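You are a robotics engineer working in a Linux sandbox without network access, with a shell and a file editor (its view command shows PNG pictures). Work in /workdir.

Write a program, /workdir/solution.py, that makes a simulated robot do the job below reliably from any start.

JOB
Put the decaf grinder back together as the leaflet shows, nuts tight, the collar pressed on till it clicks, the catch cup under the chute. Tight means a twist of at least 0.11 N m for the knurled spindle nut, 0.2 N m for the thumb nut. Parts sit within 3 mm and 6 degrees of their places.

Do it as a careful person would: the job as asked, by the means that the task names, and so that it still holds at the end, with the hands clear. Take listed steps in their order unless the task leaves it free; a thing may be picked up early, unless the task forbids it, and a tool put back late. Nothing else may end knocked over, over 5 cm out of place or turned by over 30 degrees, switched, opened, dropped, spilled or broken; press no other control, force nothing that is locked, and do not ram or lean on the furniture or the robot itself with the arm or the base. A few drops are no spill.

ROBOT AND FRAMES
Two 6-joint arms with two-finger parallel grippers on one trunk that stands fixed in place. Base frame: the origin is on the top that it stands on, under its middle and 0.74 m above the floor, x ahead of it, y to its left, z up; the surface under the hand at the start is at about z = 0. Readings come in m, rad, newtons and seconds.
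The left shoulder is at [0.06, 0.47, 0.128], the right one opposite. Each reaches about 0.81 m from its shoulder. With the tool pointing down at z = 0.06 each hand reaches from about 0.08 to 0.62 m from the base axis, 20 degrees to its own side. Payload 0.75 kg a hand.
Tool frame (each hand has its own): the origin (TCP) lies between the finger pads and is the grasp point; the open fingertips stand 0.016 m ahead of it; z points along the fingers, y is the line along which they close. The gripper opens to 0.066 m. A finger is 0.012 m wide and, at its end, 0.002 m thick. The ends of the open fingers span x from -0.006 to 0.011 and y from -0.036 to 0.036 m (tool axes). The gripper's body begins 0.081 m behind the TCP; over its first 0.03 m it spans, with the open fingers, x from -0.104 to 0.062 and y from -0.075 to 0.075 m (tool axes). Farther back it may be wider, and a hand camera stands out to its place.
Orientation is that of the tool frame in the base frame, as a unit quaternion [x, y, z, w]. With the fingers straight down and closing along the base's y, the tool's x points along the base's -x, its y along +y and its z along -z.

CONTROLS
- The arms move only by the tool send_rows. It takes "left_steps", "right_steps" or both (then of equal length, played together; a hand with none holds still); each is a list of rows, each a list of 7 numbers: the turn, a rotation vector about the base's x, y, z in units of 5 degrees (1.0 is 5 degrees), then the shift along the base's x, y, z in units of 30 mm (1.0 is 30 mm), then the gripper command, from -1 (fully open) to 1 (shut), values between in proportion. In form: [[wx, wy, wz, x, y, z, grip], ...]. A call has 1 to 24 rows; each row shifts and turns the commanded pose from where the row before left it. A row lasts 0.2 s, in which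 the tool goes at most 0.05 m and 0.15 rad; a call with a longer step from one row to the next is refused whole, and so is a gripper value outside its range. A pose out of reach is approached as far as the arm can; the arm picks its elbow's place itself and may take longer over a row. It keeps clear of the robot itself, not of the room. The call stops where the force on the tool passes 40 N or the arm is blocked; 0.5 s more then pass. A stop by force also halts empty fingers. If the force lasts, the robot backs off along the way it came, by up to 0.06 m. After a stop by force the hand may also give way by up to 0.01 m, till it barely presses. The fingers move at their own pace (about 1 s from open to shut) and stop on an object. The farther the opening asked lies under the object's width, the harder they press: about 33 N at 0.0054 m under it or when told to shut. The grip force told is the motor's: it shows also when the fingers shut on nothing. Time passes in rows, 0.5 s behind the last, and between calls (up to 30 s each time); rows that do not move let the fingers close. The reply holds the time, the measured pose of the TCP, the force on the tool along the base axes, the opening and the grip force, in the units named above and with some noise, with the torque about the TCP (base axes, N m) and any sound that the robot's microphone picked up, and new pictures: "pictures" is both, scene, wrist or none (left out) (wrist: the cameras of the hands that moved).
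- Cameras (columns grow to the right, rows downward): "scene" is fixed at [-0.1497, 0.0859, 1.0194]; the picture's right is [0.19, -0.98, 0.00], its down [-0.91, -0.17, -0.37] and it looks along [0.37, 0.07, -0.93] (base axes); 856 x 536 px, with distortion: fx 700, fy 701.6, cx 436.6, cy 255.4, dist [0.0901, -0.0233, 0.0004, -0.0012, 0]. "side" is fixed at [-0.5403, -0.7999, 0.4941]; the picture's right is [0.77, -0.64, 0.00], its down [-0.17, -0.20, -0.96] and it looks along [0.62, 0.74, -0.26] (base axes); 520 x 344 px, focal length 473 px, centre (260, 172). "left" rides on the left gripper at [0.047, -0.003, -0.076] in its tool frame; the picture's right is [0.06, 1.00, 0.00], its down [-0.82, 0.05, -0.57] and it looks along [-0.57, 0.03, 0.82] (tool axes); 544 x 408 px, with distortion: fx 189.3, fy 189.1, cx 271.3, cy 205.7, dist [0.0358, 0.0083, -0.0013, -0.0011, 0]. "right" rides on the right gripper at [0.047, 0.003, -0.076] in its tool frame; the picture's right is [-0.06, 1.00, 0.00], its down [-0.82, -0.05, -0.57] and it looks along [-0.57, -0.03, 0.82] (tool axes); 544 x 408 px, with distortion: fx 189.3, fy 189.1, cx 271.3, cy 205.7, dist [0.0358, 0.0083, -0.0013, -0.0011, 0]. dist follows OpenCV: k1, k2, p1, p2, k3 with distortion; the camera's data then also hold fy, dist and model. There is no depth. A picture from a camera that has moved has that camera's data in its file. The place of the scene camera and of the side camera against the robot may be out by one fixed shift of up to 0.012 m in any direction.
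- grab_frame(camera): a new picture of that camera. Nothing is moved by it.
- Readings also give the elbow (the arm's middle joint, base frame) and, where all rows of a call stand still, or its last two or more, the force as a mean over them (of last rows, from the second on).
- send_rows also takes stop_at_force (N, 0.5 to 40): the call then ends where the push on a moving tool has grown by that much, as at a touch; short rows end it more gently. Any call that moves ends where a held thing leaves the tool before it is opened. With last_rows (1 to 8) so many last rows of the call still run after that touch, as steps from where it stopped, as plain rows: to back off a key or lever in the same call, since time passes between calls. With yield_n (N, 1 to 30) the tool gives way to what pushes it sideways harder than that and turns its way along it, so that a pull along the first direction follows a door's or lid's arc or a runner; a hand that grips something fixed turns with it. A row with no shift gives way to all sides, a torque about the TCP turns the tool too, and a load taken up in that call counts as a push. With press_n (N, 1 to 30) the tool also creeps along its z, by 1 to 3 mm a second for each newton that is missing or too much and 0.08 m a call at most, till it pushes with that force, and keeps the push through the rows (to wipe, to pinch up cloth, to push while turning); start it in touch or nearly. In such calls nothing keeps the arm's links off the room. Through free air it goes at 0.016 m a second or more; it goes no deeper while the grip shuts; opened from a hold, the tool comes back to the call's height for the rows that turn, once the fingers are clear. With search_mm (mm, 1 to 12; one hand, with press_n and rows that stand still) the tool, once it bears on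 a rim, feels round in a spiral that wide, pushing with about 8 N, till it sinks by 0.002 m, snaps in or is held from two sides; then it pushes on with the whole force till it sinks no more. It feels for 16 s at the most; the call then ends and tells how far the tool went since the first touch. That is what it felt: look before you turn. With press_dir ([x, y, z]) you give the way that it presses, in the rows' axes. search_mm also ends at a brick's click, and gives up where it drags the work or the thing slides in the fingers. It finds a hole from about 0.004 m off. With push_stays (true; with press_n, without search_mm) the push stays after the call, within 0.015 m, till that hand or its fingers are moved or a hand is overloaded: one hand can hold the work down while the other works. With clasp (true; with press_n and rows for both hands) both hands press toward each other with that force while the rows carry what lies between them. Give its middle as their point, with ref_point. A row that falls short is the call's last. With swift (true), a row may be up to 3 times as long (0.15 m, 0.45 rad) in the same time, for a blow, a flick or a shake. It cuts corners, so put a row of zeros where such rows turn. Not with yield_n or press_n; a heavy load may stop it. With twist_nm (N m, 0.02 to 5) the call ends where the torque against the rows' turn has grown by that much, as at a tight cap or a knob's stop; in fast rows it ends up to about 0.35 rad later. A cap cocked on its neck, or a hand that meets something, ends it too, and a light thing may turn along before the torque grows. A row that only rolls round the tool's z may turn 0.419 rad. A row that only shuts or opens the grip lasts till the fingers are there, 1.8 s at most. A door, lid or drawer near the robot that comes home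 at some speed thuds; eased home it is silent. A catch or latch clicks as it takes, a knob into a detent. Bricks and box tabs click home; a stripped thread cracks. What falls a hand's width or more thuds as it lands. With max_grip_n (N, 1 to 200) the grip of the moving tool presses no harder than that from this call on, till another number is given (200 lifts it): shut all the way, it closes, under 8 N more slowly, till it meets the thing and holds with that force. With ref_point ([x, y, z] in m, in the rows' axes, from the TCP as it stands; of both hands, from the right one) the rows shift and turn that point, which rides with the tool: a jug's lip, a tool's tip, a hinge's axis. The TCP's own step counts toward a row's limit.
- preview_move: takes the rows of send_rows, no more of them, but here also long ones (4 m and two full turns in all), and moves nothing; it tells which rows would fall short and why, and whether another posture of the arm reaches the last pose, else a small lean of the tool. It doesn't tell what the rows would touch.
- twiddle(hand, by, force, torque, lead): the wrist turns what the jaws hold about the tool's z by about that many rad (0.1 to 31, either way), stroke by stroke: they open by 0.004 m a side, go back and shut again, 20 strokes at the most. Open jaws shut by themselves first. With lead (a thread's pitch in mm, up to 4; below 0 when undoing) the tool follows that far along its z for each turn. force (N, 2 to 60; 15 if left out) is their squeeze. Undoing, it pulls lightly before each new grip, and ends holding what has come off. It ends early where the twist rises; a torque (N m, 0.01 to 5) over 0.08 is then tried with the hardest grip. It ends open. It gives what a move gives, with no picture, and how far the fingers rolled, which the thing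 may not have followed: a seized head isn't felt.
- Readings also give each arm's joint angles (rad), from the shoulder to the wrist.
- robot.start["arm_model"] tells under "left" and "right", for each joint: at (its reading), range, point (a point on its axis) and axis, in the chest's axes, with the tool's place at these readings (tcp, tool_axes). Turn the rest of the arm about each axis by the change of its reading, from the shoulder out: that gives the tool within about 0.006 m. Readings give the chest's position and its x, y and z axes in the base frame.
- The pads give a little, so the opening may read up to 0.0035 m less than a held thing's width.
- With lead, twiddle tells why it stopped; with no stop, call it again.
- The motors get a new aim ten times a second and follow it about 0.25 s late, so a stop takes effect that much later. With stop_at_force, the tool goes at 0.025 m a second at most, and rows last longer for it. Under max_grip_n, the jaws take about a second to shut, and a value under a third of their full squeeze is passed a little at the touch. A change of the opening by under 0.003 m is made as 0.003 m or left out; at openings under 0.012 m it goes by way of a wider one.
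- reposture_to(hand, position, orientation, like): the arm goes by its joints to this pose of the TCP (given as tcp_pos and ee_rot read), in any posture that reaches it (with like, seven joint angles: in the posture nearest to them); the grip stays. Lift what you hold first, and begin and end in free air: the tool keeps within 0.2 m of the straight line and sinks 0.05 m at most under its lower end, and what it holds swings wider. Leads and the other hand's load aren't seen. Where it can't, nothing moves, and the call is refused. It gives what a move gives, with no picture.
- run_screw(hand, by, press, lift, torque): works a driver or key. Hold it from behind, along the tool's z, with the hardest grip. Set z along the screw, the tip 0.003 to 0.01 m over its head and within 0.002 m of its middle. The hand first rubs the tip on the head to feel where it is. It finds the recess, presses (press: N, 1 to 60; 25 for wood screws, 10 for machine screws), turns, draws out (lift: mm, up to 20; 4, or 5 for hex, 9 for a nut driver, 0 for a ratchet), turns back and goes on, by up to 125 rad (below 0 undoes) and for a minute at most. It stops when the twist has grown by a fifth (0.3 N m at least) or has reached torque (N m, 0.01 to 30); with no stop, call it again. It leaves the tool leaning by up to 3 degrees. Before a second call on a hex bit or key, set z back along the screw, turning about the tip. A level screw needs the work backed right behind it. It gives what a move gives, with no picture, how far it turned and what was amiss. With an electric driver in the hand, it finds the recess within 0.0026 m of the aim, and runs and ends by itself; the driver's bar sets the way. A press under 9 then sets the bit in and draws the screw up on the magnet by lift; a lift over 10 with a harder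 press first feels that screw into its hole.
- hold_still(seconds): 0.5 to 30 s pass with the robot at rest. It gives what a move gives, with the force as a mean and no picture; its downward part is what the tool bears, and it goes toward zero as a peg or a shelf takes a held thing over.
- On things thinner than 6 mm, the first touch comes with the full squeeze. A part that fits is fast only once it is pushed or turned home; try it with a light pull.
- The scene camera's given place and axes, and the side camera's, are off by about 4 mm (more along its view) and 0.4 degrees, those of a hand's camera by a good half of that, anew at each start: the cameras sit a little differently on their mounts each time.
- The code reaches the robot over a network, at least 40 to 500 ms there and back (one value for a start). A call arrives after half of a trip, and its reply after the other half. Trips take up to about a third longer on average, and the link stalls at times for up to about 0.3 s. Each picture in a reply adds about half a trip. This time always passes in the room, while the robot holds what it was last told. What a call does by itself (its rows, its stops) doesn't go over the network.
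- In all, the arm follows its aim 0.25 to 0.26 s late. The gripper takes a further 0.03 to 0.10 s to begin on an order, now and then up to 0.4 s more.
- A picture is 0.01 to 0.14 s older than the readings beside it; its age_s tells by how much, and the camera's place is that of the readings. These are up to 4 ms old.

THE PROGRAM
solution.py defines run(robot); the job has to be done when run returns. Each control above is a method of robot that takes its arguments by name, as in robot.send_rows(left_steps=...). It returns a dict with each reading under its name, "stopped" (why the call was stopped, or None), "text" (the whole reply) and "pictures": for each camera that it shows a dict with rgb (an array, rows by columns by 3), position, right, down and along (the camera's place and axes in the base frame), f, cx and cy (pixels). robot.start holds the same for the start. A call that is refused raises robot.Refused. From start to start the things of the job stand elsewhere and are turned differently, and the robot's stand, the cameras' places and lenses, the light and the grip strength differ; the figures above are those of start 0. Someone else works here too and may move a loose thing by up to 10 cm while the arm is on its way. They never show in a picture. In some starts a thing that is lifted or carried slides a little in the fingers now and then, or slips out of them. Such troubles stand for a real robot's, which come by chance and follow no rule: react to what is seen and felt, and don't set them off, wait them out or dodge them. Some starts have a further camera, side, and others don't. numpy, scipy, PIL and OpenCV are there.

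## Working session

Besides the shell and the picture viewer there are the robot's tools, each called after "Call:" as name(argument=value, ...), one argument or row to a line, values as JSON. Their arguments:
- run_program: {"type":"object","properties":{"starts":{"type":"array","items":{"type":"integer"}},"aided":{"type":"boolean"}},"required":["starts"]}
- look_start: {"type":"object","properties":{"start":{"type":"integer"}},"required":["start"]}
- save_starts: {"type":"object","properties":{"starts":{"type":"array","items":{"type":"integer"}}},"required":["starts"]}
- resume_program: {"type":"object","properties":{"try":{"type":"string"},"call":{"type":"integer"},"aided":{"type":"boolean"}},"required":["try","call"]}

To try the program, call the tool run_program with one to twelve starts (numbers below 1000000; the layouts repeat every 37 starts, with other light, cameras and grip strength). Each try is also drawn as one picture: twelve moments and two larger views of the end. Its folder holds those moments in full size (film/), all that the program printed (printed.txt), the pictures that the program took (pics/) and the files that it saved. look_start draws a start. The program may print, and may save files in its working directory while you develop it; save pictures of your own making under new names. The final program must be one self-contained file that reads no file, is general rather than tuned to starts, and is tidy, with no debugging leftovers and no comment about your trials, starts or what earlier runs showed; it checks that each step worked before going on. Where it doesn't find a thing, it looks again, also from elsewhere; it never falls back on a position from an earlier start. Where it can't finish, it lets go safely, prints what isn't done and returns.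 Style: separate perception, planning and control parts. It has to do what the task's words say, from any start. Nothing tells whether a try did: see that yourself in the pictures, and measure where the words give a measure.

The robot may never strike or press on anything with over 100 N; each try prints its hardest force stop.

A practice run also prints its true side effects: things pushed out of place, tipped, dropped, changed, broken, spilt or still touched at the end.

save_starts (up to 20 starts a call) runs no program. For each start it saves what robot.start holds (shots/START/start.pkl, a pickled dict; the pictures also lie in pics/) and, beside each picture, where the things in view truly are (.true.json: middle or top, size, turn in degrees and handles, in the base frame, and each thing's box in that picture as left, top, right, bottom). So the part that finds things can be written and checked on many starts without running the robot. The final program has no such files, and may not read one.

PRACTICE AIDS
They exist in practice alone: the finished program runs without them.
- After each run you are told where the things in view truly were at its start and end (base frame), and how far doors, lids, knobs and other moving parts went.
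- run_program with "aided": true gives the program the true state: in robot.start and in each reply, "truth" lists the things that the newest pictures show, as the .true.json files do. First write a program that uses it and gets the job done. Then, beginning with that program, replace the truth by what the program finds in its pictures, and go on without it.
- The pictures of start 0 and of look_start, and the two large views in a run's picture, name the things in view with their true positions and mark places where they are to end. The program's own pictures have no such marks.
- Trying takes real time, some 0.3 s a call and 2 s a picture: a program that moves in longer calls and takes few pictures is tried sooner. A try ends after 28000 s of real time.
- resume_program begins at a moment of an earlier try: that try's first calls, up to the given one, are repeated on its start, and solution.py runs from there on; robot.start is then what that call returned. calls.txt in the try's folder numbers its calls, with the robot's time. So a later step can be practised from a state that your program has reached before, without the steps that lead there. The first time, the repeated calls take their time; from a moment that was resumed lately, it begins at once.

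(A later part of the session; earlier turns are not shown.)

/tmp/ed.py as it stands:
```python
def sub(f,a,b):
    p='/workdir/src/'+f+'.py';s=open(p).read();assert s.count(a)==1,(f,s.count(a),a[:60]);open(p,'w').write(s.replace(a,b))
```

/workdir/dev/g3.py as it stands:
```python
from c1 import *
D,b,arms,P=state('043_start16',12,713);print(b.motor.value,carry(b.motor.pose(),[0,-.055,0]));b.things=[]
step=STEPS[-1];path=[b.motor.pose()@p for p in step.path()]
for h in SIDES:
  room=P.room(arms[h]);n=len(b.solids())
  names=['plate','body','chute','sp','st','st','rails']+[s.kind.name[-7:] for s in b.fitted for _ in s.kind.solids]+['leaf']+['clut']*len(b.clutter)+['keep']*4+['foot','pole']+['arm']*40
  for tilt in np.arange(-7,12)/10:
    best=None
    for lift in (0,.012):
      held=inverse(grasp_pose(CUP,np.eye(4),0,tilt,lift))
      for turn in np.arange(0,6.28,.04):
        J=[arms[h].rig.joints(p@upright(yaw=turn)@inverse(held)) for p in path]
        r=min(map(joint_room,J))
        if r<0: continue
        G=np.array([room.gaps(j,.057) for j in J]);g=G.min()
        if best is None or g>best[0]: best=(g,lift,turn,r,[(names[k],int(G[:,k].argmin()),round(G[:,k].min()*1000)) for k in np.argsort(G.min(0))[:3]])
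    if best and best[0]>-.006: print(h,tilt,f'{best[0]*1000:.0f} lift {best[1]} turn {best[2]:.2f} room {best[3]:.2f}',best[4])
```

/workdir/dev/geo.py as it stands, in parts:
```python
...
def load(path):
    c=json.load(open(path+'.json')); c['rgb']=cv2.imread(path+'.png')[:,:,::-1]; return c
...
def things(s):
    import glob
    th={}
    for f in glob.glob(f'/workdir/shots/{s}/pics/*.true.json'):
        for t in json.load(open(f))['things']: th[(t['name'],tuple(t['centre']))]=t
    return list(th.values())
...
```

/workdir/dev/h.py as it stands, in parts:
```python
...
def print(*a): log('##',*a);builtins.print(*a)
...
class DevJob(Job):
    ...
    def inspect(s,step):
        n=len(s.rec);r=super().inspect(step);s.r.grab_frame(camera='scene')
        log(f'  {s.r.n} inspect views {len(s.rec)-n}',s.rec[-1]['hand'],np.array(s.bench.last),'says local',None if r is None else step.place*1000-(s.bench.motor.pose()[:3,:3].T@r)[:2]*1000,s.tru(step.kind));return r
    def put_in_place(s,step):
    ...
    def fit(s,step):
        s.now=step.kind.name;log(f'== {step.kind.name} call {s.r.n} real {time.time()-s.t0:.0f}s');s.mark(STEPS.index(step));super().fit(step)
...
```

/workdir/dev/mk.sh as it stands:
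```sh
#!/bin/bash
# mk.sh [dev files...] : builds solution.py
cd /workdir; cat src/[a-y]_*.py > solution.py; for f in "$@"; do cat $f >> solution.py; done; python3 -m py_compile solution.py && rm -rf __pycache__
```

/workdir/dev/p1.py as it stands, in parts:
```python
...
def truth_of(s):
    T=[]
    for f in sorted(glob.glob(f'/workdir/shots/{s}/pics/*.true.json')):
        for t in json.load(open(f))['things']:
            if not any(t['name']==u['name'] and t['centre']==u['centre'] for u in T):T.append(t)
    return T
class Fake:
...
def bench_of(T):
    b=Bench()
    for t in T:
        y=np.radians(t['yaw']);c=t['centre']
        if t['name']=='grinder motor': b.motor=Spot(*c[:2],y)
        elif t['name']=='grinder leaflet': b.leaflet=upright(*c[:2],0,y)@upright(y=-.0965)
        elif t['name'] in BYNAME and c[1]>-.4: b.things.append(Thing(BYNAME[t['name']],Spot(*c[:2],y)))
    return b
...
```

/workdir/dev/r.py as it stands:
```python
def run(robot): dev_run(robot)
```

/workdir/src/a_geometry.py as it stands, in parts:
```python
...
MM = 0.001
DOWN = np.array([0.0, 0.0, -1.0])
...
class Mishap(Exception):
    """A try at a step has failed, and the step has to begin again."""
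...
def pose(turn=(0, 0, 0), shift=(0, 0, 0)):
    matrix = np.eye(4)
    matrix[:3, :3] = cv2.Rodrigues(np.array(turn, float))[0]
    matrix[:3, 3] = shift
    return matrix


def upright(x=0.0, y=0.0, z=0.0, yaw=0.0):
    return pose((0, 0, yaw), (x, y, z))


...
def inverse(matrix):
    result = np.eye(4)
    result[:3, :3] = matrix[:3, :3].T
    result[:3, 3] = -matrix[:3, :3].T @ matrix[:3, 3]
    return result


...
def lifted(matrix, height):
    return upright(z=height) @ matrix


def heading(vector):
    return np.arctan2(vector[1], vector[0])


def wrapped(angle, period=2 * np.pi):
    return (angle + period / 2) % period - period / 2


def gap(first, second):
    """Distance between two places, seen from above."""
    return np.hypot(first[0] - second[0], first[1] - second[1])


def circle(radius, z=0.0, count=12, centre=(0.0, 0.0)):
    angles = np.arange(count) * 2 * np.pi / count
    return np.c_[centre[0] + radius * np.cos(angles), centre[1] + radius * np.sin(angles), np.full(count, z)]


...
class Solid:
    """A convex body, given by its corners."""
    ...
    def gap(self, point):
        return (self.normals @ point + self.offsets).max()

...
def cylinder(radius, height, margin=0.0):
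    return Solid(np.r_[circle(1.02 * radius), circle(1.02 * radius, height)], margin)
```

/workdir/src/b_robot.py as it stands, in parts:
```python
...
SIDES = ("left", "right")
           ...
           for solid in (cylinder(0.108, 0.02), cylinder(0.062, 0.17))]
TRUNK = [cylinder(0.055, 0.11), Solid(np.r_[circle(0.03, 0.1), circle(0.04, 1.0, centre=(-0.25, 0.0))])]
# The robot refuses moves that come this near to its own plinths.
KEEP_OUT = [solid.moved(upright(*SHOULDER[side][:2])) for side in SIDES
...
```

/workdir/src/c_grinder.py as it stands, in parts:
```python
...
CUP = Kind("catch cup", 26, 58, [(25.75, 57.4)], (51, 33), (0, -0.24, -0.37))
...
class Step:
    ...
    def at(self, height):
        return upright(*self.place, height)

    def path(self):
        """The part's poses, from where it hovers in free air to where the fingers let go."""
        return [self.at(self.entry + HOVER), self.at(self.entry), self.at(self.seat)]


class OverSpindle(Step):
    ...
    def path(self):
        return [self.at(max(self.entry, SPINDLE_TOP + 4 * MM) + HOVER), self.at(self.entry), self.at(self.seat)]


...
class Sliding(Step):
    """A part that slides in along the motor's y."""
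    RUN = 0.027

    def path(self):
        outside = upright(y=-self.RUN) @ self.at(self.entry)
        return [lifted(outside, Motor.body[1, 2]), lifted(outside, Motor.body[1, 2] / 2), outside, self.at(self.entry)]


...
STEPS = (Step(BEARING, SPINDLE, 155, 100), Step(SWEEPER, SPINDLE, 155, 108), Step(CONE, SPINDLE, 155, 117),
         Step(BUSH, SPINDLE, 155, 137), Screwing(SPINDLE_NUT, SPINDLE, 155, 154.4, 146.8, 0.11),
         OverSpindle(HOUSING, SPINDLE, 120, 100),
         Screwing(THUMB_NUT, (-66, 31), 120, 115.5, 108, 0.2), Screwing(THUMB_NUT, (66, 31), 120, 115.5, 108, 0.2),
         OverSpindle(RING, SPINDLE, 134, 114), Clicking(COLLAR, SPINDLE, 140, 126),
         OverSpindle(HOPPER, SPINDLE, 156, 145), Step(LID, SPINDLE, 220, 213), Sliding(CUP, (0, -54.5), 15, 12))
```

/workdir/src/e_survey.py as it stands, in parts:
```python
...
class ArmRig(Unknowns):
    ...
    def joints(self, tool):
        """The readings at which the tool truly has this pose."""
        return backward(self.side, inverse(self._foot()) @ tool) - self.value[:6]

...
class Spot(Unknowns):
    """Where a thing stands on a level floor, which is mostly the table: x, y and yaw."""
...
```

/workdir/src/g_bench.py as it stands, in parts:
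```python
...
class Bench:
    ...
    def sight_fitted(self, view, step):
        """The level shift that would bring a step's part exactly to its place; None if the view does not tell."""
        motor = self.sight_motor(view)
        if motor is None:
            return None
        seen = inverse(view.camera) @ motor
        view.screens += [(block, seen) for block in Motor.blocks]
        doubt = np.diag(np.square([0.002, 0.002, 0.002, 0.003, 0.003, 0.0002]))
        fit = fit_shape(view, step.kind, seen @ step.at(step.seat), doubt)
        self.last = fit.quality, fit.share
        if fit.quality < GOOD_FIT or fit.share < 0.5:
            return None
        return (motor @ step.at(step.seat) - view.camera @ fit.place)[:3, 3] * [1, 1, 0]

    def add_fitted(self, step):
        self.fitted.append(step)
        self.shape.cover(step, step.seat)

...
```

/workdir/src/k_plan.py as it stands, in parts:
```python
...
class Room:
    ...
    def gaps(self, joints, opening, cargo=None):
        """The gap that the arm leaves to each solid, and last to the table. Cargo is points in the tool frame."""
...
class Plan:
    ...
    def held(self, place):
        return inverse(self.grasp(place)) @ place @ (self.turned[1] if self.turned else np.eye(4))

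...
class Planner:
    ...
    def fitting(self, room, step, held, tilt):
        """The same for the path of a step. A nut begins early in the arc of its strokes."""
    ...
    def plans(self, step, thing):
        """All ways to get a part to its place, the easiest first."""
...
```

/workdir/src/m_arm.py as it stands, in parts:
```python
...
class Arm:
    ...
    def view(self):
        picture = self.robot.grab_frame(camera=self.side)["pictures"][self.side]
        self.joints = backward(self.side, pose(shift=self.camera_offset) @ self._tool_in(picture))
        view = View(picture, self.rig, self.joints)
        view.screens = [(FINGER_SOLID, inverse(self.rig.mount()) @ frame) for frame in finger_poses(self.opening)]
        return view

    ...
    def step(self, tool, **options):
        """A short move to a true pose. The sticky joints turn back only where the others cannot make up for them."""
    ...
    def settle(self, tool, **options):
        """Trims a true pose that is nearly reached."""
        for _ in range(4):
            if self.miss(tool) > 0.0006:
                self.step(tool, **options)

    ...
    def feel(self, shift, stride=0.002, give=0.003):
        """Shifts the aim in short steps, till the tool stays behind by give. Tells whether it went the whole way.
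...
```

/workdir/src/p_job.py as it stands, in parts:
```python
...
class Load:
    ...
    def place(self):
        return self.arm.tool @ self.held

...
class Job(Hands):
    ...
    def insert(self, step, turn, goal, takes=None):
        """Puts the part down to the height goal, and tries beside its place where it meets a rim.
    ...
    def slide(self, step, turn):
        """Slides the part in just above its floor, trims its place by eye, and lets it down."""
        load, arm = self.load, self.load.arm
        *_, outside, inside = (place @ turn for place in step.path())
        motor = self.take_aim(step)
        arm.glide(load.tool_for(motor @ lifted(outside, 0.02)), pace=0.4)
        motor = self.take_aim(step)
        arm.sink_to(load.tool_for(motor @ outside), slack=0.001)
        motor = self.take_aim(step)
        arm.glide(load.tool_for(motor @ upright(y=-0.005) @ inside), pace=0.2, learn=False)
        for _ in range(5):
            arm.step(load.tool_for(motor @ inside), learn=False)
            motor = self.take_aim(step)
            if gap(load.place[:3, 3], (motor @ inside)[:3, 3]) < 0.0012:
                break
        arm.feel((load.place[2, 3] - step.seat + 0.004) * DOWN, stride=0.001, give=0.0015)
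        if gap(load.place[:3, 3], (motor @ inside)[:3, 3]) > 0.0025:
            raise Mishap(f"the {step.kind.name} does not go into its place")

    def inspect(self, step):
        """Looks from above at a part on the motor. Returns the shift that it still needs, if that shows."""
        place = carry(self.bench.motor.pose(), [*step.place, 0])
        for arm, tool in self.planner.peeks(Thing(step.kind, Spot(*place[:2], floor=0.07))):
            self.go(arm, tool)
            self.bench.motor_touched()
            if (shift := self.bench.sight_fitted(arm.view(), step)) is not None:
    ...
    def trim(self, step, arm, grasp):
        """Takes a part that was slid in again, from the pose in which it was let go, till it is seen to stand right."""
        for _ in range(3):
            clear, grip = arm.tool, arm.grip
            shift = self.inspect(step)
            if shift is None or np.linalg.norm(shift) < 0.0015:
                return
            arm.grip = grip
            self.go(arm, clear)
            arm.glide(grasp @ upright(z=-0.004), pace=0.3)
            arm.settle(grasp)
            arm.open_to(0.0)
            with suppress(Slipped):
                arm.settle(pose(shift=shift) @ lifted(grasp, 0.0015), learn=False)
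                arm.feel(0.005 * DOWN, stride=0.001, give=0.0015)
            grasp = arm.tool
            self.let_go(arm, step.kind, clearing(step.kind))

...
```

```bash
cd /workdir; python3 - <<'EOF'
import sys;sys.path.insert(0,'/tmp')
from ed import sub
sub('b_robot','TRUNK = [cylinder(0.055, 0.11), Solid(np.r_[circle(0.03, 0.1), circle(0.04, 1.0, centre=(-0.25, 0.0))])]\n',
'''TRUNK = [cylinder(0.055, 0.07), cylinder(0.042, 0.115),
         Solid(np.r_[circle(0.03, 0.1), circle(0.04, 1.0, centre=(-0.25, 0.0))])]
''')
sub('c_grinder','''    """A part that slides in along the motor's y."""
    RUN = 0.027
''','''    """A part that slides in along the motor's y, between two rails and up to a stop."""
    RUN, TO_STOP = 0.027, 3 * MM

    def looks_home(self, shift):
        """Whether a part that seems to need this shift is home. Rails and stop leave it little play but outward."""
        return abs(shift[0]) < 2.5 * MM and -4.5 * MM < shift[1] < 1.2 * MM
''')
sub('g_bench','''        """The level shift that would bring a step's part exactly to its place; None if the view does not tell."""''',
'''        """The level shift, in the motor's axes, that would bring a step's part to its place; None if it is unclear."""''')
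sub('g_bench','''        return (motor @ step.at(step.seat) - view.camera @ fit.place)[:3, 3] * [1, 1, 0]
''','''        return (step.at(step.seat) - inverse(seen) @ fit.place)[:3, 3] * [1, 1, 0]
''')
sub('p_job','''        """Slides the part in just above its floor, trims its place by eye, and lets it down."""''','''        """Slides the part in just above its floor, and trims its place by eye before it is let down."""''')
sub('p_job','''        arm.feel((load.place[2, 3] - step.seat + 0.004) * DOWN, stride=0.001, give=0.0015)
        if gap(load.place[:3, 3], (motor @ inside)[:3, 3]) > 0.0025:
            raise Mishap(f"the {step.kind.name} does not go into its place")
''','''        if gap(load.place[:3, 3], (motor @ inside)[:3, 3]) > 0.0025:
            raise Mishap(f"the {step.kind.name} does not go into its place")
        self.nestle(step, arm, load.place[2, 3] - step.seat)

    def nestle(self, step, arm, height):
        """Brings a part that hangs this high between its rails gently up to its stop, and lets it down."""
        arm.feel(step.TO_STOP * self.bench.motor.pose()[:3, 1], stride=0.001, give=0.002)
        arm.feel((height + 0.004) * DOWN, stride=0.001, give=0.0015)
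''')
sub('p_job','''            if shift is None or np.linalg.norm(shift) < 0.0015:
                return
''','''            if shift is None or step.looks_home(shift):
                return
''')
sub('p_job','''                arm.settle(pose(shift=shift) @ lifted(grasp, 0.0015), learn=False)
                arm.feel(0.005 * DOWN, stride=0.001, give=0.0015)
''','''                arm.settle(pose(shift=self.bench.motor.pose()[:3, :3] @ shift) @ lifted(grasp, 0.0015), learn=False)
                self.nestle(step, arm, 0.0015)
''')
p='/workdir/dev/h.py';s=open(p).read();s=s.replace("(s.bench.motor.pose()[:3,:3].T@r)[:2]*1000","r[:2]*1000");open(p,'w').write(s)
EOF
sed -n 14,45p dev/p1.py; sed -n '/^def /p' dev/geo.py
```

```text
def bench_of(T):
    b=Bench()
    for t in T:
        y=np.radians(t['yaw']);c=t['centre']
        if t['name']=='grinder motor': b.motor=Spot(*c[:2],y)
        elif t['name']=='grinder leaflet': b.leaflet=upright(*c[:2],0,y)@upright(y=-.0965)
        elif t['name'] in BYNAME and c[1]>-.4: b.things.append(Thing(BYNAME[t['name']],Spot(*c[:2],y)))
    return b
if __name__=='__main__':
  for s in (map(int,sys.argv[1:]) if sys.argv[1:] else range(37)):
    T=truth_of(s);b=bench_of(T);arms={h:Fake(h) for h in SIDES};P=Planner(b,arms);out=[];t0=time.time()
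    for st in STEPS:
        c=[t for t in b.things if t.kind is st.kind]
        if not c: out.append('?');b.fitted.append(st);continue
        th=c[0];txt=''
        for k in range(2):
            pl=P.plans(st,th)
            if not pl: txt+=f'NONE({st.kind.name}{th.spot.value[:2]})';break
            p=pl[0];txt+=f"{p.arm.side[0]}{p.cost:.0f}"+(f"t{p.tilt*10:.0f}" if p.tilt else '')+('^' if p.lift else '')
            if p.relay is None:break
            txt+='>';th.spot=Spot(*p.relay[:2,3],th.spot.value[2])
        out.append(txt);b.things.remove(th);b.add_fitted(st)
    print(s,b.motor.value[:2],round(np.degrees(b.motor.value[2])),' '.join(out),f'{time.time()-t0:.0f}s',flush=True)
def load(path):
def KD(c):
def RT(c):
def proj(c,P,R=None,t=None):
def things(s):
def Rz(a): return Rot.from_rotvec([0,0,a]).as_matrix()
def bright(rgb,g=0.7): return np.ascontiguousarray((255*(rgb[:,:,::-1]/255.)**g).astype(np.uint8))
def zoom(im,cx,cy,s,size):
def ticks(im,M,step=10):
def rays(c,uv,R=None,t=None):
def onplane(c,uv,z,R=None,t=None):
```

```bash
cd /workdir/dev; cat > g5.py <<'EOF'
from p1 import *
for s in range(37):
    b=bench_of(truth_of(s));arms={h:Fake(h) for h in SIDES};P=Planner(b,arms);st=STEPS[-1]
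    b.things=[t for t in b.things if t.kind is CUP]
    if not b.things: print(s,'?');continue
    for x in STEPS[:-1]: b.add_fitted(x)
    th=b.things[0];txt=''
    for k in range(2):
        pl=P.plans(st,th)
        if not pl: txt+='NONE';break
        p=pl[0];txt+=f"{p.arm.side[0]}{p.cost:.0f}t{p.tilt*10:.0f}"+('^' if p.lift else '')
        if p.relay is None:
            room=P.room(p.arm,th);held=p.held(th.spot.pose());c,turn=P.fitting(room,st,held,p.tilt)
            tools=[b.motor.pose()@x@upright(yaw=turn)@inverse(held) for x in st.path()]
            txt+=f" yaw{np.degrees(wrapped(heading(-tools[-1][:3,0])-b.motor.value[2]-np.pi/2)):.0f} gap{min(room.gaps(p.arm.rig.joints(t),.057).min() for t in tools)*1000:.0f}";break
        txt+='>';th.spot=Spot(*p.relay[:2,3],th.spot.value[2])
    print(s,txt,flush=True)
EOF
export OMP_NUM_THREADS=1 OPENBLAS_NUM_THREADS=1; (SRC=/tmp/src_bak6 python3 g5.py > /tmp/o1 2>&1 &  python3 g5.py > /tmp/o2 2>&1; wait); paste /tmp/o1 /tmp/o2 | awk -F'\t' '{print $1 ($1==$2?"":"   => " $2)}'
```

```text
Still running in the background as job /tmp/bash_jobs.1000/282c81be48fe (pid 14426).
```

```bash
paste /tmp/o1 /tmp/o2 | awk -F'\t' '{print $1 ($1==$2?"":"   => " $2)}'
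```

```text
0 l1t-3 yaw178 gap8
1 l3t-6 yaw-165 gap14
2 l3t-5 yaw-165 gap14
3 l3t-6 yaw-166 gap14   => 3 l2t-4 yaw-165 gap14
4 r3t0>l2t-3 yaw-178 gap8
5 l2t-3 yaw179 gap8
6 r3t0>l2t-3 yaw179 gap9
7 r24t0>l24t5^ yaw59 gap-2
8 l3t-6 yaw-166 gap14   => 8 l2t-5 yaw-164 gap14
9 r2t-3 yaw-180 gap9
10 r7t0>l6t-3^ yaw-140 gap2   => 10 r7t0>l6t-3^ yaw-138 gap0
11 l2t-4 yaw167 gap15
12 l3t-6 yaw-171 gap16
13 l1t-3 yaw180 gap9
14 l3t-4 yaw-163 gap14   => 14 l2t-4 yaw-163 gap14
15 r5t0>l4t-5 yaw-136 gap1   => 15 r5t2>l4t-5 yaw-136 gap1
16 r23t0>l22t10^ yaw-61 gap1   => 16 r3t-3 yaw164 gap5
17 l3t-3 yaw-146 gap2
18 r3t-6 yaw-138 gap3
   => 19 r6t-6>l2t-3 yaw-179 gap9
   => 20 l3t-6 yaw-166 gap15
   => 21 l2t-3 yaw179 gap8
   => 22 r2t-3 yaw180 gap9
   => 23 l2t-3 yaw-179 gap9
```

```bash
kill -- -$(cat /tmp/bash_jobs.1000/282c81be48fe/pid); cd /workdir/dev; sed -i 's/for s in range(37):/for s in map(int,sys.argv[1:]):/' g5.py; export OMP_NUM_THREADS=1 OPENBLAS_NUM_THREADS=1; (timeout 500 python3 g5.py 24 25 26 27 28 29 30 > /tmp/o1 2>&1 & timeout 500 python3 g5.py 31 32 33 34 35 36 > /tmp/o2 2>&1; wait); cat /tmp/o1 /tmp/o2
sed -i "s/^D,b,arms,P=state('043_start16',12,713);/b=bench_of(truth_of(int(sys.argv[1])));arms={h:Fake(h) for h in SIDES};P=Planner(b,arms);[b.add_fitted(x) for x in STEPS[:-1]];/; s/\['leaf'\]/['leaf']*(b.leaflet is not None)/; s/\['foot','pole'\]/['foot','foot','pole']/; s/>-.006: print/>-.012: print/" g3.py; python3 g3.py 7
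```

```text
24 r3t0>l2t-3 yaw-180 gap9
25 r5t-6>l2t-3 yaw-179 gap9
26 l2t-4 yaw-165 gap14
27 l7t-3^ yaw-138 gap0
28 r4t-6 yaw-135 gap2
29 r3t0>l2t-3 yaw179 gap9
30 r2t-6 yaw165 gap14
31 r2t-6 yaw168 gap15
32 r5t-6>l2t-3 yaw-180 gap9
33 r3t-6 yaw-174 gap17
34 l1t-3 yaw178 gap8
35 l1t-3 yaw178 gap8
36 r27t-6>l24t7^ yaw59 gap-1
[0.41 0.12 1.55] [0.47 0.12 0.  ]
left -0.7 -6 lift 0.012 turn 5.96 room 0.44 [('leaf', 2, -6), ('body', 3, -6), ('chute', 3, -4)]
left -0.6 -5 lift 0.012 turn 5.88 room 0.29 [('body', 3, -5), ('leaf', 2, -4), ('chute', 3, -3)]
left -0.5 -5 lift 0.012 turn 5.76 room 0.07 [('leaf', 2, -5), ('body', 3, -4), ('chute', 3, -1)]
left -0.4 -5 lift 0.012 turn 5.76 room 0.01 [('body', 3, -5), ('chute', 3, -1), (' collar', 3, 4)]
left -0.3 -8 lift 0.012 turn 5.84 room 0.05 [(' hopper', 3, -8), ('body', 3, -6), ('chute', 3, -4)]
left 0.3 -9 lift 0 turn 2.60 room 0.01 [(' collar', 3, -9), ('body', 3, -9), (' hopper', 3, -6)]
left 0.4 -3 lift 0.012 turn 2.64 room 0.02 [('body', 3, -3), ('chute', 3, -1), (' hopper', 3, 3)]
left 0.5 -2 lift 0.012 turn 2.60 room 0.01 [('body', 3, -2), ('chute', 3, 1), ('leaf', 2, 1)]
left 0.6 -3 lift 0.012 turn 2.72 room 0.25 [('body', 3, -3), ('leaf', 2, -2), ('chute', 3, -1)]
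left 0.7 -4 lift 0.012 turn 2.84 room 0.45 [('chute', 3, -4), ('body', 3, -4), ('leaf', 2, -2)]
left 0.8 -7 lift 0.012 turn 2.84 room 0.45 [('leaf', 2, -7), ('body', 3, -6), ('chute', 3, -3)]
left 0.9 -11 lift 0.012 turn 2.88 room 0.45 [('leaf', 2, -11), ('body', 3, -8), ('chute', 3, -3)]
```

```bash
cd /workdir; dev/mk.sh dev/h.py dev/r.py; awk 'length>120 {print FILENAME":"FNR}' src/*.py
```

```text
(no output)
```

Call:
run_program(
  starts=[16,44,73,47],
  aided=true,
)

```text
start 16: the program ran to its end; ended at 1293 s after 794 calls; force stops 0; side effects: none; picture: runs/048_start16/film.png
truly, at the start (base frame, m): grinder motor middle [0.202, 0.055, 0.078], turned -88.0 degrees; brass bearing middle [0.314, 0.293, 0.004], turned 11.0 degrees; sweeper middle [0.372, 0.24, 0.005], turned 145.0 degrees; cone burr middle [0.307, 0.232, 0.01], turned -105.0 degrees; red bush middle [0.254, 0.309, 0.005], turned 78.0 degrees; burr housing middle [0.368, 0.098, 0.017], turned 91.0 degrees; ring burr middle [0.475, 0.023, 0.014], turned -16.0 degrees; bean hopper middle [0.636, 0.021, 0.038], turned -139.0 degrees; knobbed lid middle [0.533, -0.117, 0.014], turned -14.0 degrees; catch cup middle [0.325, -0.197, 0.029], turned 2.0 degrees; knurled spindle nut middle [0.262, 0.436, 0.006], turned -151.0 degrees; thumb nut middle [0.434, 0.147, 0.007], turned 109.0 degrees; thumb nut middle [0.201, -0.137, 0.007], turned 18.0 degrees; grind collar middle [0.107, -0.122, 0.015], turned -14.0 degrees; grinder leaflet middle [0.606, 0.305, 0.133], turned -93.0 degrees; tap handle middle [0.275, -0.48, 0.07], turned 90.0 degrees
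truly, at the end (base frame, m): grinder motor middle [0.202, 0.056, 0.078], turned -88.0 degrees; brass bearing middle [0.233, 0.056, 0.104], turned -17.0 degrees; sweeper middle [0.233, 0.056, 0.112], turned 107.0 degrees; cone burr middle [0.233, 0.057, 0.127], turned 152.0 degrees; burr housing middle [0.233, 0.057, 0.117], turned 92.0 degrees; ring burr middle [0.233, 0.056, 0.128], turned -44.0 degrees; bean hopper middle [0.233, 0.057, 0.183], turned 41.0 degrees; knobbed lid middle [0.233, 0.057, 0.227], turned -12.0 degrees; catch cup middle [0.149, 0.053, 0.041], turned 126.0 degrees; knurled spindle nut middle [0.233, 0.057, 0.153], turned -169.0 degrees; thumb nut middle [0.231, 0.123, 0.115], turned -128.0 degrees; thumb nut middle [0.235, -0.009, 0.115], turned 170.0 degrees; grind collar middle [0.233, 0.057, 0.141], turned 19.0 degrees; tap handle middle [0.275, -0.48, 0.07], turned 90.0 degrees; tap handle middle [0.335, -0.48, 0.07], turned 90.0 degrees; tap handle middle [0.395, -0.48, 0.07], turned 90.0 degrees
fitted 13
calls 794 real 1506s

start 44: the program ran to its end; ended at 1332 s after 636 calls; force stops 27, the hardest at 74 N; side effects: none; picture: runs/048_start44/film.png
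truly, at the start (base frame, m): grinder motor middle [0.414, 0.125, 0.078], turned 89.0 degrees; brass bearing middle [0.414, 0.447, 0.004], turned -179.0 degrees; sweeper middle [0.264, 0.463, 0.005], turned -148.0 degrees; cone burr middle [0.371, 0.333, 0.01], turned 141.0 degrees; red bush middle [0.058, 0.192, 0.005], turned 15.0 degrees; burr housing middle [0.149, 0.095, 0.017], turned -21.0 degrees; ring burr middle [0.532, -0.049, 0.014], turned -58.0 degrees; bean hopper middle [0.351, -0.266, 0.038], turned 80.0 degrees; knobbed lid middle [0.502, -0.143, 0.014], turned 3.0 degrees; catch cup middle [0.4, -0.152, 0.029], turned -64.0 degrees; knurled spindle nut middle [0.229, 0.559, 0.006], turned 93.0 degrees; thumb nut middle [0.2, 0.01, 0.007], turned 84.0 degrees; thumb nut middle [0.218, -0.085, 0.007], turned -90.0 degrees; grind collar middle [0.302, -0.112, 0.015], turned 1.0 degrees; grinder leaflet middle [0.63, 0.261, 0.133], turned -90.0 degrees; tap handle middle [0.335, -0.48, 0.07], turned 90.0 degrees
truly, at the end (base frame, m): grinder motor middle [0.414, 0.125, 0.078], turned 89.0 degrees; brass bearing middle [0.383, 0.125, 0.104], turned 134.0 degrees; sweeper middle [0.384, 0.125, 0.112], turned 134.0 degrees; cone burr middle [0.383, 0.125, 0.127], turned 127.0 degrees; red bush middle [0.383, 0.126, 0.141], turned 60.0 degrees; burr housing middle [0.149, 0.095, 0.017], turned -21.0 degrees; ring burr middle [0.532, -0.049, 0.014], turned -58.0 degrees; bean hopper middle [0.351, -0.266, 0.038], turned 80.0 degrees; knobbed lid middle [0.502, -0.143, 0.014], turned 3.0 degrees; catch cup middle [0.4, -0.152, 0.029], turned -64.0 degrees; knurled spindle nut middle [0.229, 0.559, 0.006], turned 93.0 degrees; thumb nut middle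 [0.2, 0.01, 0.007], turned 84.0 degrees; thumb nut middle [0.218, -0.085, 0.007], turned -90.0 degrees; grind collar middle [0.302, -0.112, 0.015], turned 1.0 degrees; tap handle middle [0.275, -0.48, 0.07], turned 90.0 degrees; tap handle middle [0.335, -0.48, 0.07], turned 90.0 degrees
Trying again: the left arm finds no free route.
Trying again: the left arm finds no free route.
Trying again: the left arm finds no free route.
Trying again: the left arm finds no free route.
Trying again: the left arm finds no free route.
Trying again: the left arm finds no free route.
Trying again: the left arm finds no free route.
Trying again: the left arm finds no free route.
Trying again: the left arm finds no free route.
Stopped: the knurled spindle nut could not be fitted
fitted 4
calls 636 real 916s

start 73: the program ran to its end; ended at 1582 s after 1049 calls; force stops 0; side effects: none; picture: runs/048_start73/film.png
truly, at the start (base frame, m): grinder motor middle [0.39, 0.095, 0.078], turned 85.0 degrees; brass bearing middle [0.368, 0.294, 0.004], turned 81.0 degrees; sweeper middle [0.204, 0.076, 0.005], turned -52.0 degrees; cone burr middle [0.384, 0.359, 0.01], turned 92.0 degrees; red bush middle [0.106, 0.235, 0.005], turned -94.0 degrees; burr housing middle [0.306, 0.525, 0.017], turned 175.0 degrees; ring burr middle [0.23, 0.245, 0.014], turned -42.0 degrees; bean hopper middle [0.454, -0.085, 0.038], turned -13.0 degrees; knobbed lid middle [0.213, -0.257, 0.014], turned 163.0 degrees; catch cup middle [0.573, -0.083, 0.029], turned -25.0 degrees; knurled spindle nut middle [0.474, 0.428, 0.006], turned 180.0 degrees; thumb nut middle [0.334, 0.241, 0.007], turned 23.0 degrees; thumb nut middle [0.398, -0.209, 0.007], turned -140.0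 degrees; grind collar middle [0.155, -0.131, 0.015], turned -34.0 degrees; grinder leaflet middle [0.623, 0.257, 0.133], turned -89.0 degrees; tap handle middle [0.335, -0.48, 0.07], turned 90.0 degrees
truly, at the end (base frame, m): grinder motor middle [0.388, 0.096, 0.078], turned 85.0 degrees; sweeper middle [0.357, 0.098, 0.112], turned 39.0 degrees; cone burr middle [0.356, 0.098, 0.127], turned 72.0 degrees; burr housing middle [0.357, 0.099, 0.117], turned 85.0 degrees; ring burr middle [0.356, 0.099, 0.128], turned -32.0 degrees; bean hopper middle [0.356, 0.098, 0.183], turned -26.0 degrees; knobbed lid middle [0.356, 0.098, 0.227], turned -160.0 degrees; catch cup middle [0.444, 0.091, 0.041], turned 142.0 degrees; thumb nut middle [0.351, 0.033, 0.115], turned -157.0 degrees; thumb nut middle [0.362, 0.164, 0.115], turned 71.0 degrees; grind collar middle [0.357, 0.099, 0.141], turned -12.0 degrees; tap handle middle [0.275, -0.48, 0.07], turned 90.0 degrees; tap handle middle [0.335, -0.48, 0.07], turned 90.0 degrees; tap handle middle [0.395, -0.48, 0.07], turned 90.0 degrees; tap lever middle [0.275, -0.54, 0.037], turned -90.0 degrees; drying rack middle [0.335, -0.51, 0.019], turned -90.0 degrees
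Trying again: a part has slipped out of the left hand.
Trying again: the bean hopper is not where it was seen.
Trying again: the bean hopper has slid in the fingers.
Trying again: the catch cup is not where it was seen.
fitted 13
calls 1049 real 1839s

start 47: the program ran to its end; ended at 1378 s after 916 calls; force stops 0; side effects: none; picture: runs/048_start47/film.png
truly, at the start (base frame, m): grinder motor middle [0.386, 0.152, 0.078], turned 95.0 degrees; brass bearing middle [0.235, 0.521, 0.004], turned -61.0 degrees; sweeper middle [0.235, 0.237, 0.005], turned 87.0 degrees; cone burr middle [0.163, 0.287, 0.01], turned 77.0 degrees; red bush middle [0.222, 0.379, 0.005], turned -157.0 degrees; burr housing middle [0.442, 0.443, 0.017], turned -98.0 degrees; ring burr middle [0.329, -0.054, 0.014], turned -129.0 degrees; bean hopper middle [0.611, -0.004, 0.038], turned -142.0 degrees; knobbed lid middle [0.189, 0.144, 0.014], turned -167.0 degrees; catch cup middle [0.226, -0.18, 0.029], turned -172.0 degrees; knurled spindle nut middle [0.145, 0.222, 0.006], turned 37.0 degrees; thumb nut middle [0.361, 0.351, 0.007], turned -177.0 degrees; thumb nut middle [0.076, -0.033, 0.007], turned 131.0 degrees; grind collar middle [0.436, -0.159, 0.015], turned -157.0 degrees; grinder leaflet middle [0.614, 0.273, 0.133], turned -89.0 degrees; tap handle middle [0.275, -0.43, 0.07], turned 90.0 degrees
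truly, at the end (base frame, m): grinder motor middle [0.386, 0.152, 0.078], turned 95.0 degrees; brass bearing middle [0.355, 0.149, 0.104], turned -112.0 degrees; sweeper middle [0.355, 0.149, 0.112], turned 55.0 degrees; cone burr middle [0.355, 0.149, 0.127], turned 89.0 degrees; red bush middle [0.355, 0.149, 0.141], turned -16.0 degrees; burr housing middle [0.355, 0.149, 0.117], turned -85.0 degrees; ring burr middle [0.356, 0.148, 0.128], turned -113.0 degrees; bean hopper middle [0.355, 0.149, 0.183], turned 27.0 degrees; knobbed lid middle [0.355, 0.148, 0.227], turned -132.0 degrees; catch cup middle [0.439, 0.155, 0.041], turned -27.0 degrees; knurled spindle nut middle [0.355, 0.149, 0.153], turned 94.0 degrees; thumb nut middle [0.361, 0.084, 0.115], turned -98.0 degrees; thumb nut middle [0.349, 0.215, 0.115], turned -107.0 degrees; grind collar middle [0.355, 0.149, 0.141], turned -87.0 degrees; tap handle middle [0.275, -0.43, 0.07], turned 90.0 degrees; tap handle middle [0.335, -0.43, 0.07], turned 90.0 degrees
Trying again: the brass bearing is not where it was seen.
Trying again: a part has slipped out of the left hand.
fitted 13
calls 916 real 1599s
```

```bash
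cd /workdir/runs; awk '/== red bush/{c=1} c' 048_start44/log.txt | cut -c1-260 | head -40; for s in 16 73 47; do awk '/== catch cup/{c=1} c' 048_start$s/log.txt | grep -E "plan|inspect|fitted TRUE|SLID" | cut -c1-200; done
```

```text
== red bush call 167 real 234s
  170 plan left cost 1.3 yaw -1.57 tilt 0.0 lift 0.0 skew -1.571 None  at [ 58.55 194.12  -0.  ] [[0.058, 0.192, 0.005]]
  181 load q 0.85 0.85 px 0.3 [-17.  -0.   0.  -0.   0.   0.] 0.0164  
  181 motor q 0.89 share 0.62 moved [-0.2  0.2  0.1  0.1]
  183 load q 0.83 0.84 px 0.3 [-30.   0.  -0.  -0.  -0.  -0.] 0.0164  
  183 motor q 0.93 share 0.58 moved [-0.2 -0.2  0.1  0. ]
  206 load q 0.46 0.48 px 0.5 [74.  0. -0. -0. -0. -1.] 0.0164  
  206 lower True foot 136.5 goal 137.0 F [ 5.7 -6.8 15. ]
  209 fitted TRUE [0.383, 0.126] local [ 0.5 31. ] z [0.137, 0.146] tilt 0 yaw 60.0 (age 0)
== knurled spindle nut call 209 real 287s
   call 211 {'stopped in row 21 (left hand)': 'the force on the tool passed its limit at 43 N (the readings are from after the stop); the commanded pose is now the measured one'} stopped in row 21 (left hand): the force on the tool passed its limit at 43 N (th
   call 214 {'stopped in row 5 (left hand)': 'the force on the tool passed its limit at 40 N (the readings are from after the stop); the commanded pose is now the measured one'} stopped in row 5 (left hand): the force on the tool passed its limit at 40 N (the 
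   call 217 {'stopped in row 5 (left hand)': 'the force on the tool passed its limit at 46 N (the readings are from after the stop); the commanded pose is now the measured one'} stopped in row 5 (left hand): the force on the tool passed its limit at 46 N (the 
## Trying again: the left arm finds no free route.
  260 stock burr 0.58/3 hous 0.57/6 cup 0.56/4 nut 0.51/3 nut 0.51/1 hopp 0.48/4 coll 0.46/3 lid 0.45/3 nut 0.44/4 9 of 9
   call 263 {'stopped in row 12 (left hand)': 'the force on the tool passed its limit at 44 N (the readings are from after the stop); the commanded pose is now the measured one'} stopped in row 12 (left hand): the force on the tool passed its limit at 44 N (th
   call 266 {'stopped in row 4 (left hand)': 'the force on the tool passed its limit at 64 N (the readings are from after the stop); the commanded pose is now the measured one'} stopped in row 4 (left hand): the force on the tool passed its limit at 64 N (the 
   call 269 {'stopped in row 5 (left hand)': 'the force on the tool passed its limit at 54 N (the readings are from after the stop); the commanded pose is now the measured one'} stopped in row 5 (left hand): the force on the tool passed its limit at 54 N (the 
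## Trying again: the left arm finds no free route.
  312 stock hous 0.58/3 burr 0.55/3 hopp 0.53/4 cup 0.49/4 nut 0.48/2 nut 0.47/3 nut 0.45/1 coll 0.43/4 lid 0.38/3 9 of 9
   call 315 {'stopped in row 12 (left hand)': 'the force on the tool passed its limit at 43 N (the readings are from after the stop); the commanded pose is now the measured one'} stopped in row 12 (left hand): the force on the tool passed its limit at 43 N (th
   call 318 {'stopped in row 4 (left hand)': 'the force on the tool passed its limit at 49 N (the readings are from after the stop); the commanded pose is now the measured one'} stopped in row 4 (left hand): the force on the tool passed its limit at 49 N (the 
   call 321 {'stopped in row 5 (left hand)': 'the force on the tool passed its limit at 45 N (the readings are from after the stop); the commanded pose is now the measured one'} stopped in row 5 (left hand): the force on the tool passed its limit at 45 N (the 
## Trying again: the left arm finds no free route.
  364 stock burr 0.58/3 cup 0.57/4 hous 0.57/6 nut 0.53/3 hopp 0.49/4 nut 0.47/1 coll 0.47/3 nut 0.45/2 lid 0.45/3 9 of 9
   call 367 {'stopped in row 12 (left hand)': 'the force on the tool passed its limit at 46 N (the readings are from after the stop); the commanded pose is now the measured one'} stopped in row 12 (left hand): the force on the tool passed its limit at 46 N (th
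   call 370 {'stopped in row 4 (left hand)': 'the force on the tool passed its limit at 53 N (the readings are from after the stop); the commanded pose is now the measured one'} stopped in row 4 (left hand): the force on the tool passed its limit at 53 N (the 
   call 373 {'stopped in row 5 (left hand)': 'the force on the tool passed its limit at 47 N (the readings are from after the stop); the commanded pose is now the measured one'} stopped in row 5 (left hand): the force on the tool passed its limit at 47 N (the 
## Trying again: the left arm finds no free route.
  416 stock burr 0.60/3 hous 0.57/5 hopp 0.55/4 cup 0.53/4 nut 0.48/3 nut 0.46/1 lid 0.43/3 coll 0.43/2 nut 0.41/4 9 of 9
   call 419 {'stopped in row 12 (left hand)': 'the force on the tool passed its limit at 47 N (the readings are from after the stop); the commanded pose is now the measured one'} stopped in row 12 (left hand): the force on the tool passed its limit at 47 N (th
   call 422 {'stopped in row 5 (left hand)': 'the force on the tool passed its limit at 49 N (the readings are from after the stop); the commanded pose is now the measured one'} stopped in row 5 (left hand): the force on the tool passed its limit at 49 N (the 
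   call 425 {'stopped in row 4 (left hand)': 'the force on the tool passed its limit at 50 N (the readings are from after the stop); the commanded pose is now the measured one'} stopped in row 4 (left hand): the force on the tool passed its limit at 50 N (the 
## Trying again: the left arm finds no free route.
  468 stock hous 0.58/3 burr 0.57/3 hopp 0.56/4 cup 0.51/4 nut 0.45/3 nut 0.44/1 nut 0.42/2 coll 0.41/2 lid 0.41/3 9 of 9
   call 471 {'stopped in row 12 (left hand)': 'the force on the tool passed its limit at 44 N (the readings are from after the stop); the commanded pose is now the measured one'} stopped in row 12 (left hand): the force on the tool passed its limit at 44 N (th
   call 474 {'stopped in row 4 (left hand)': 'the force on the tool passed its limit at 46 N (the readings are from after the stop); the commanded pose is now the measured one'} stopped in row 4 (left hand): the force on the tool passed its limit at 46 N (the 
   call 477 {'stopped in row 5 (left hand)': 'the force on the tool passed its limit at 48 N (the readings are from after the stop); the commanded pose is now the measured one'} stopped in row 5 (left hand): the force on the tool passed its limit at 48 N (the 
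## Trying again: the left arm finds no free route.
  520 stock burr 0.58/3 hous 0.56/5 cup 0.56/4 nut 0.50/3 coll 0.47/3 hopp 0.46/4 lid 0.46/3 nut 0.45/2 nut 0.45/1 9 of 9
  750 plan right cost 2.8 yaw 0.79 tilt -0.3 lift 0.0 skew 0.785 None  at [ 321.39 -195.59    0.  ] [[0.325, -0.197, 0.029]]
  793 inspect views 1 left [0.86 0.75] says local [  0.69 -51.72] TRUE [0.149, 0.053] local [  1.1 -53.1] z [0.012, 0.07] tilt 0 yaw 126.0 (age 0)
  793 fitted TRUE [0.149, 0.053] local [  1.1 -53.1] z [0.012, 0.07] tilt 0 yaw 126.0 (age 0)
  957 plan right cost 27.1 yaw -2.09 tilt -0.6 lift 0.0 skew -2.094 [ 0.14 -0.05]  at [574.37 -80.45  -0.  ] [[0.573, -0.083, 0.029]]
  984 plan left cost 24.3 yaw -1.57 tilt 0.6 lift 0.012 skew 1.314 None  at [  139.76   -52.75 -2885.02] [[0.138, -0.053, 0.029]]
  1026 inspect views 1 left [0.84 0.73] says local [  1.38 -56.01] TRUE [0.445, 0.091] local [  1.  -57.1] z [0.012, 0.07] tilt 0 yaw 142.0 (age 0)
  1048 inspect views 1 left [0.89 0.71] says local [  0.62 -55.61] TRUE [0.444, 0.091] local [ -0.1 -56.2] z [0.012, 0.07] tilt 0 yaw 142.0 (age 0)
  1048 fitted TRUE [0.444, 0.091] local [ -0.1 -56.2] z [0.012, 0.07] tilt 0 yaw 142.0 (age 0)
  845 plan right cost 6.8 yaw 1.05 tilt 0.0 lift 0.0 skew 1.047 [0.14 0.04]  at [ 220.04 -181.01    0.  ] [[0.226, -0.18, 0.029]]
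  857 load q 0.09 0.60 px 26.1 [ 63. -36.   0.   1.   1. -23.] 0.0499 SLID TRUE [0.146, 0.038] local [-92.6 249. ] z [0.003, 0.062] tilt 1 yaw -158.0 (age 0)
  872 plan left cost 5.8 yaw -1.57 tilt -0.3 lift 0.012 skew -1.834 None  at [140.61  38.02 263.41] [[0.147, 0.039, 0.029]]
  915 inspect views 1 left [0.84 0.77] says local [ -0.42 -52.43] TRUE [0.439, 0.155] local [ -1.6 -53.1] z [0.012, 0.07] tilt 0 yaw -27.0 (age 0)
  915 fitted TRUE [0.439, 0.155] local [ -1.6 -53.1] z [0.012, 0.07] tilt 0 yaw -27.0 (age 0)
```

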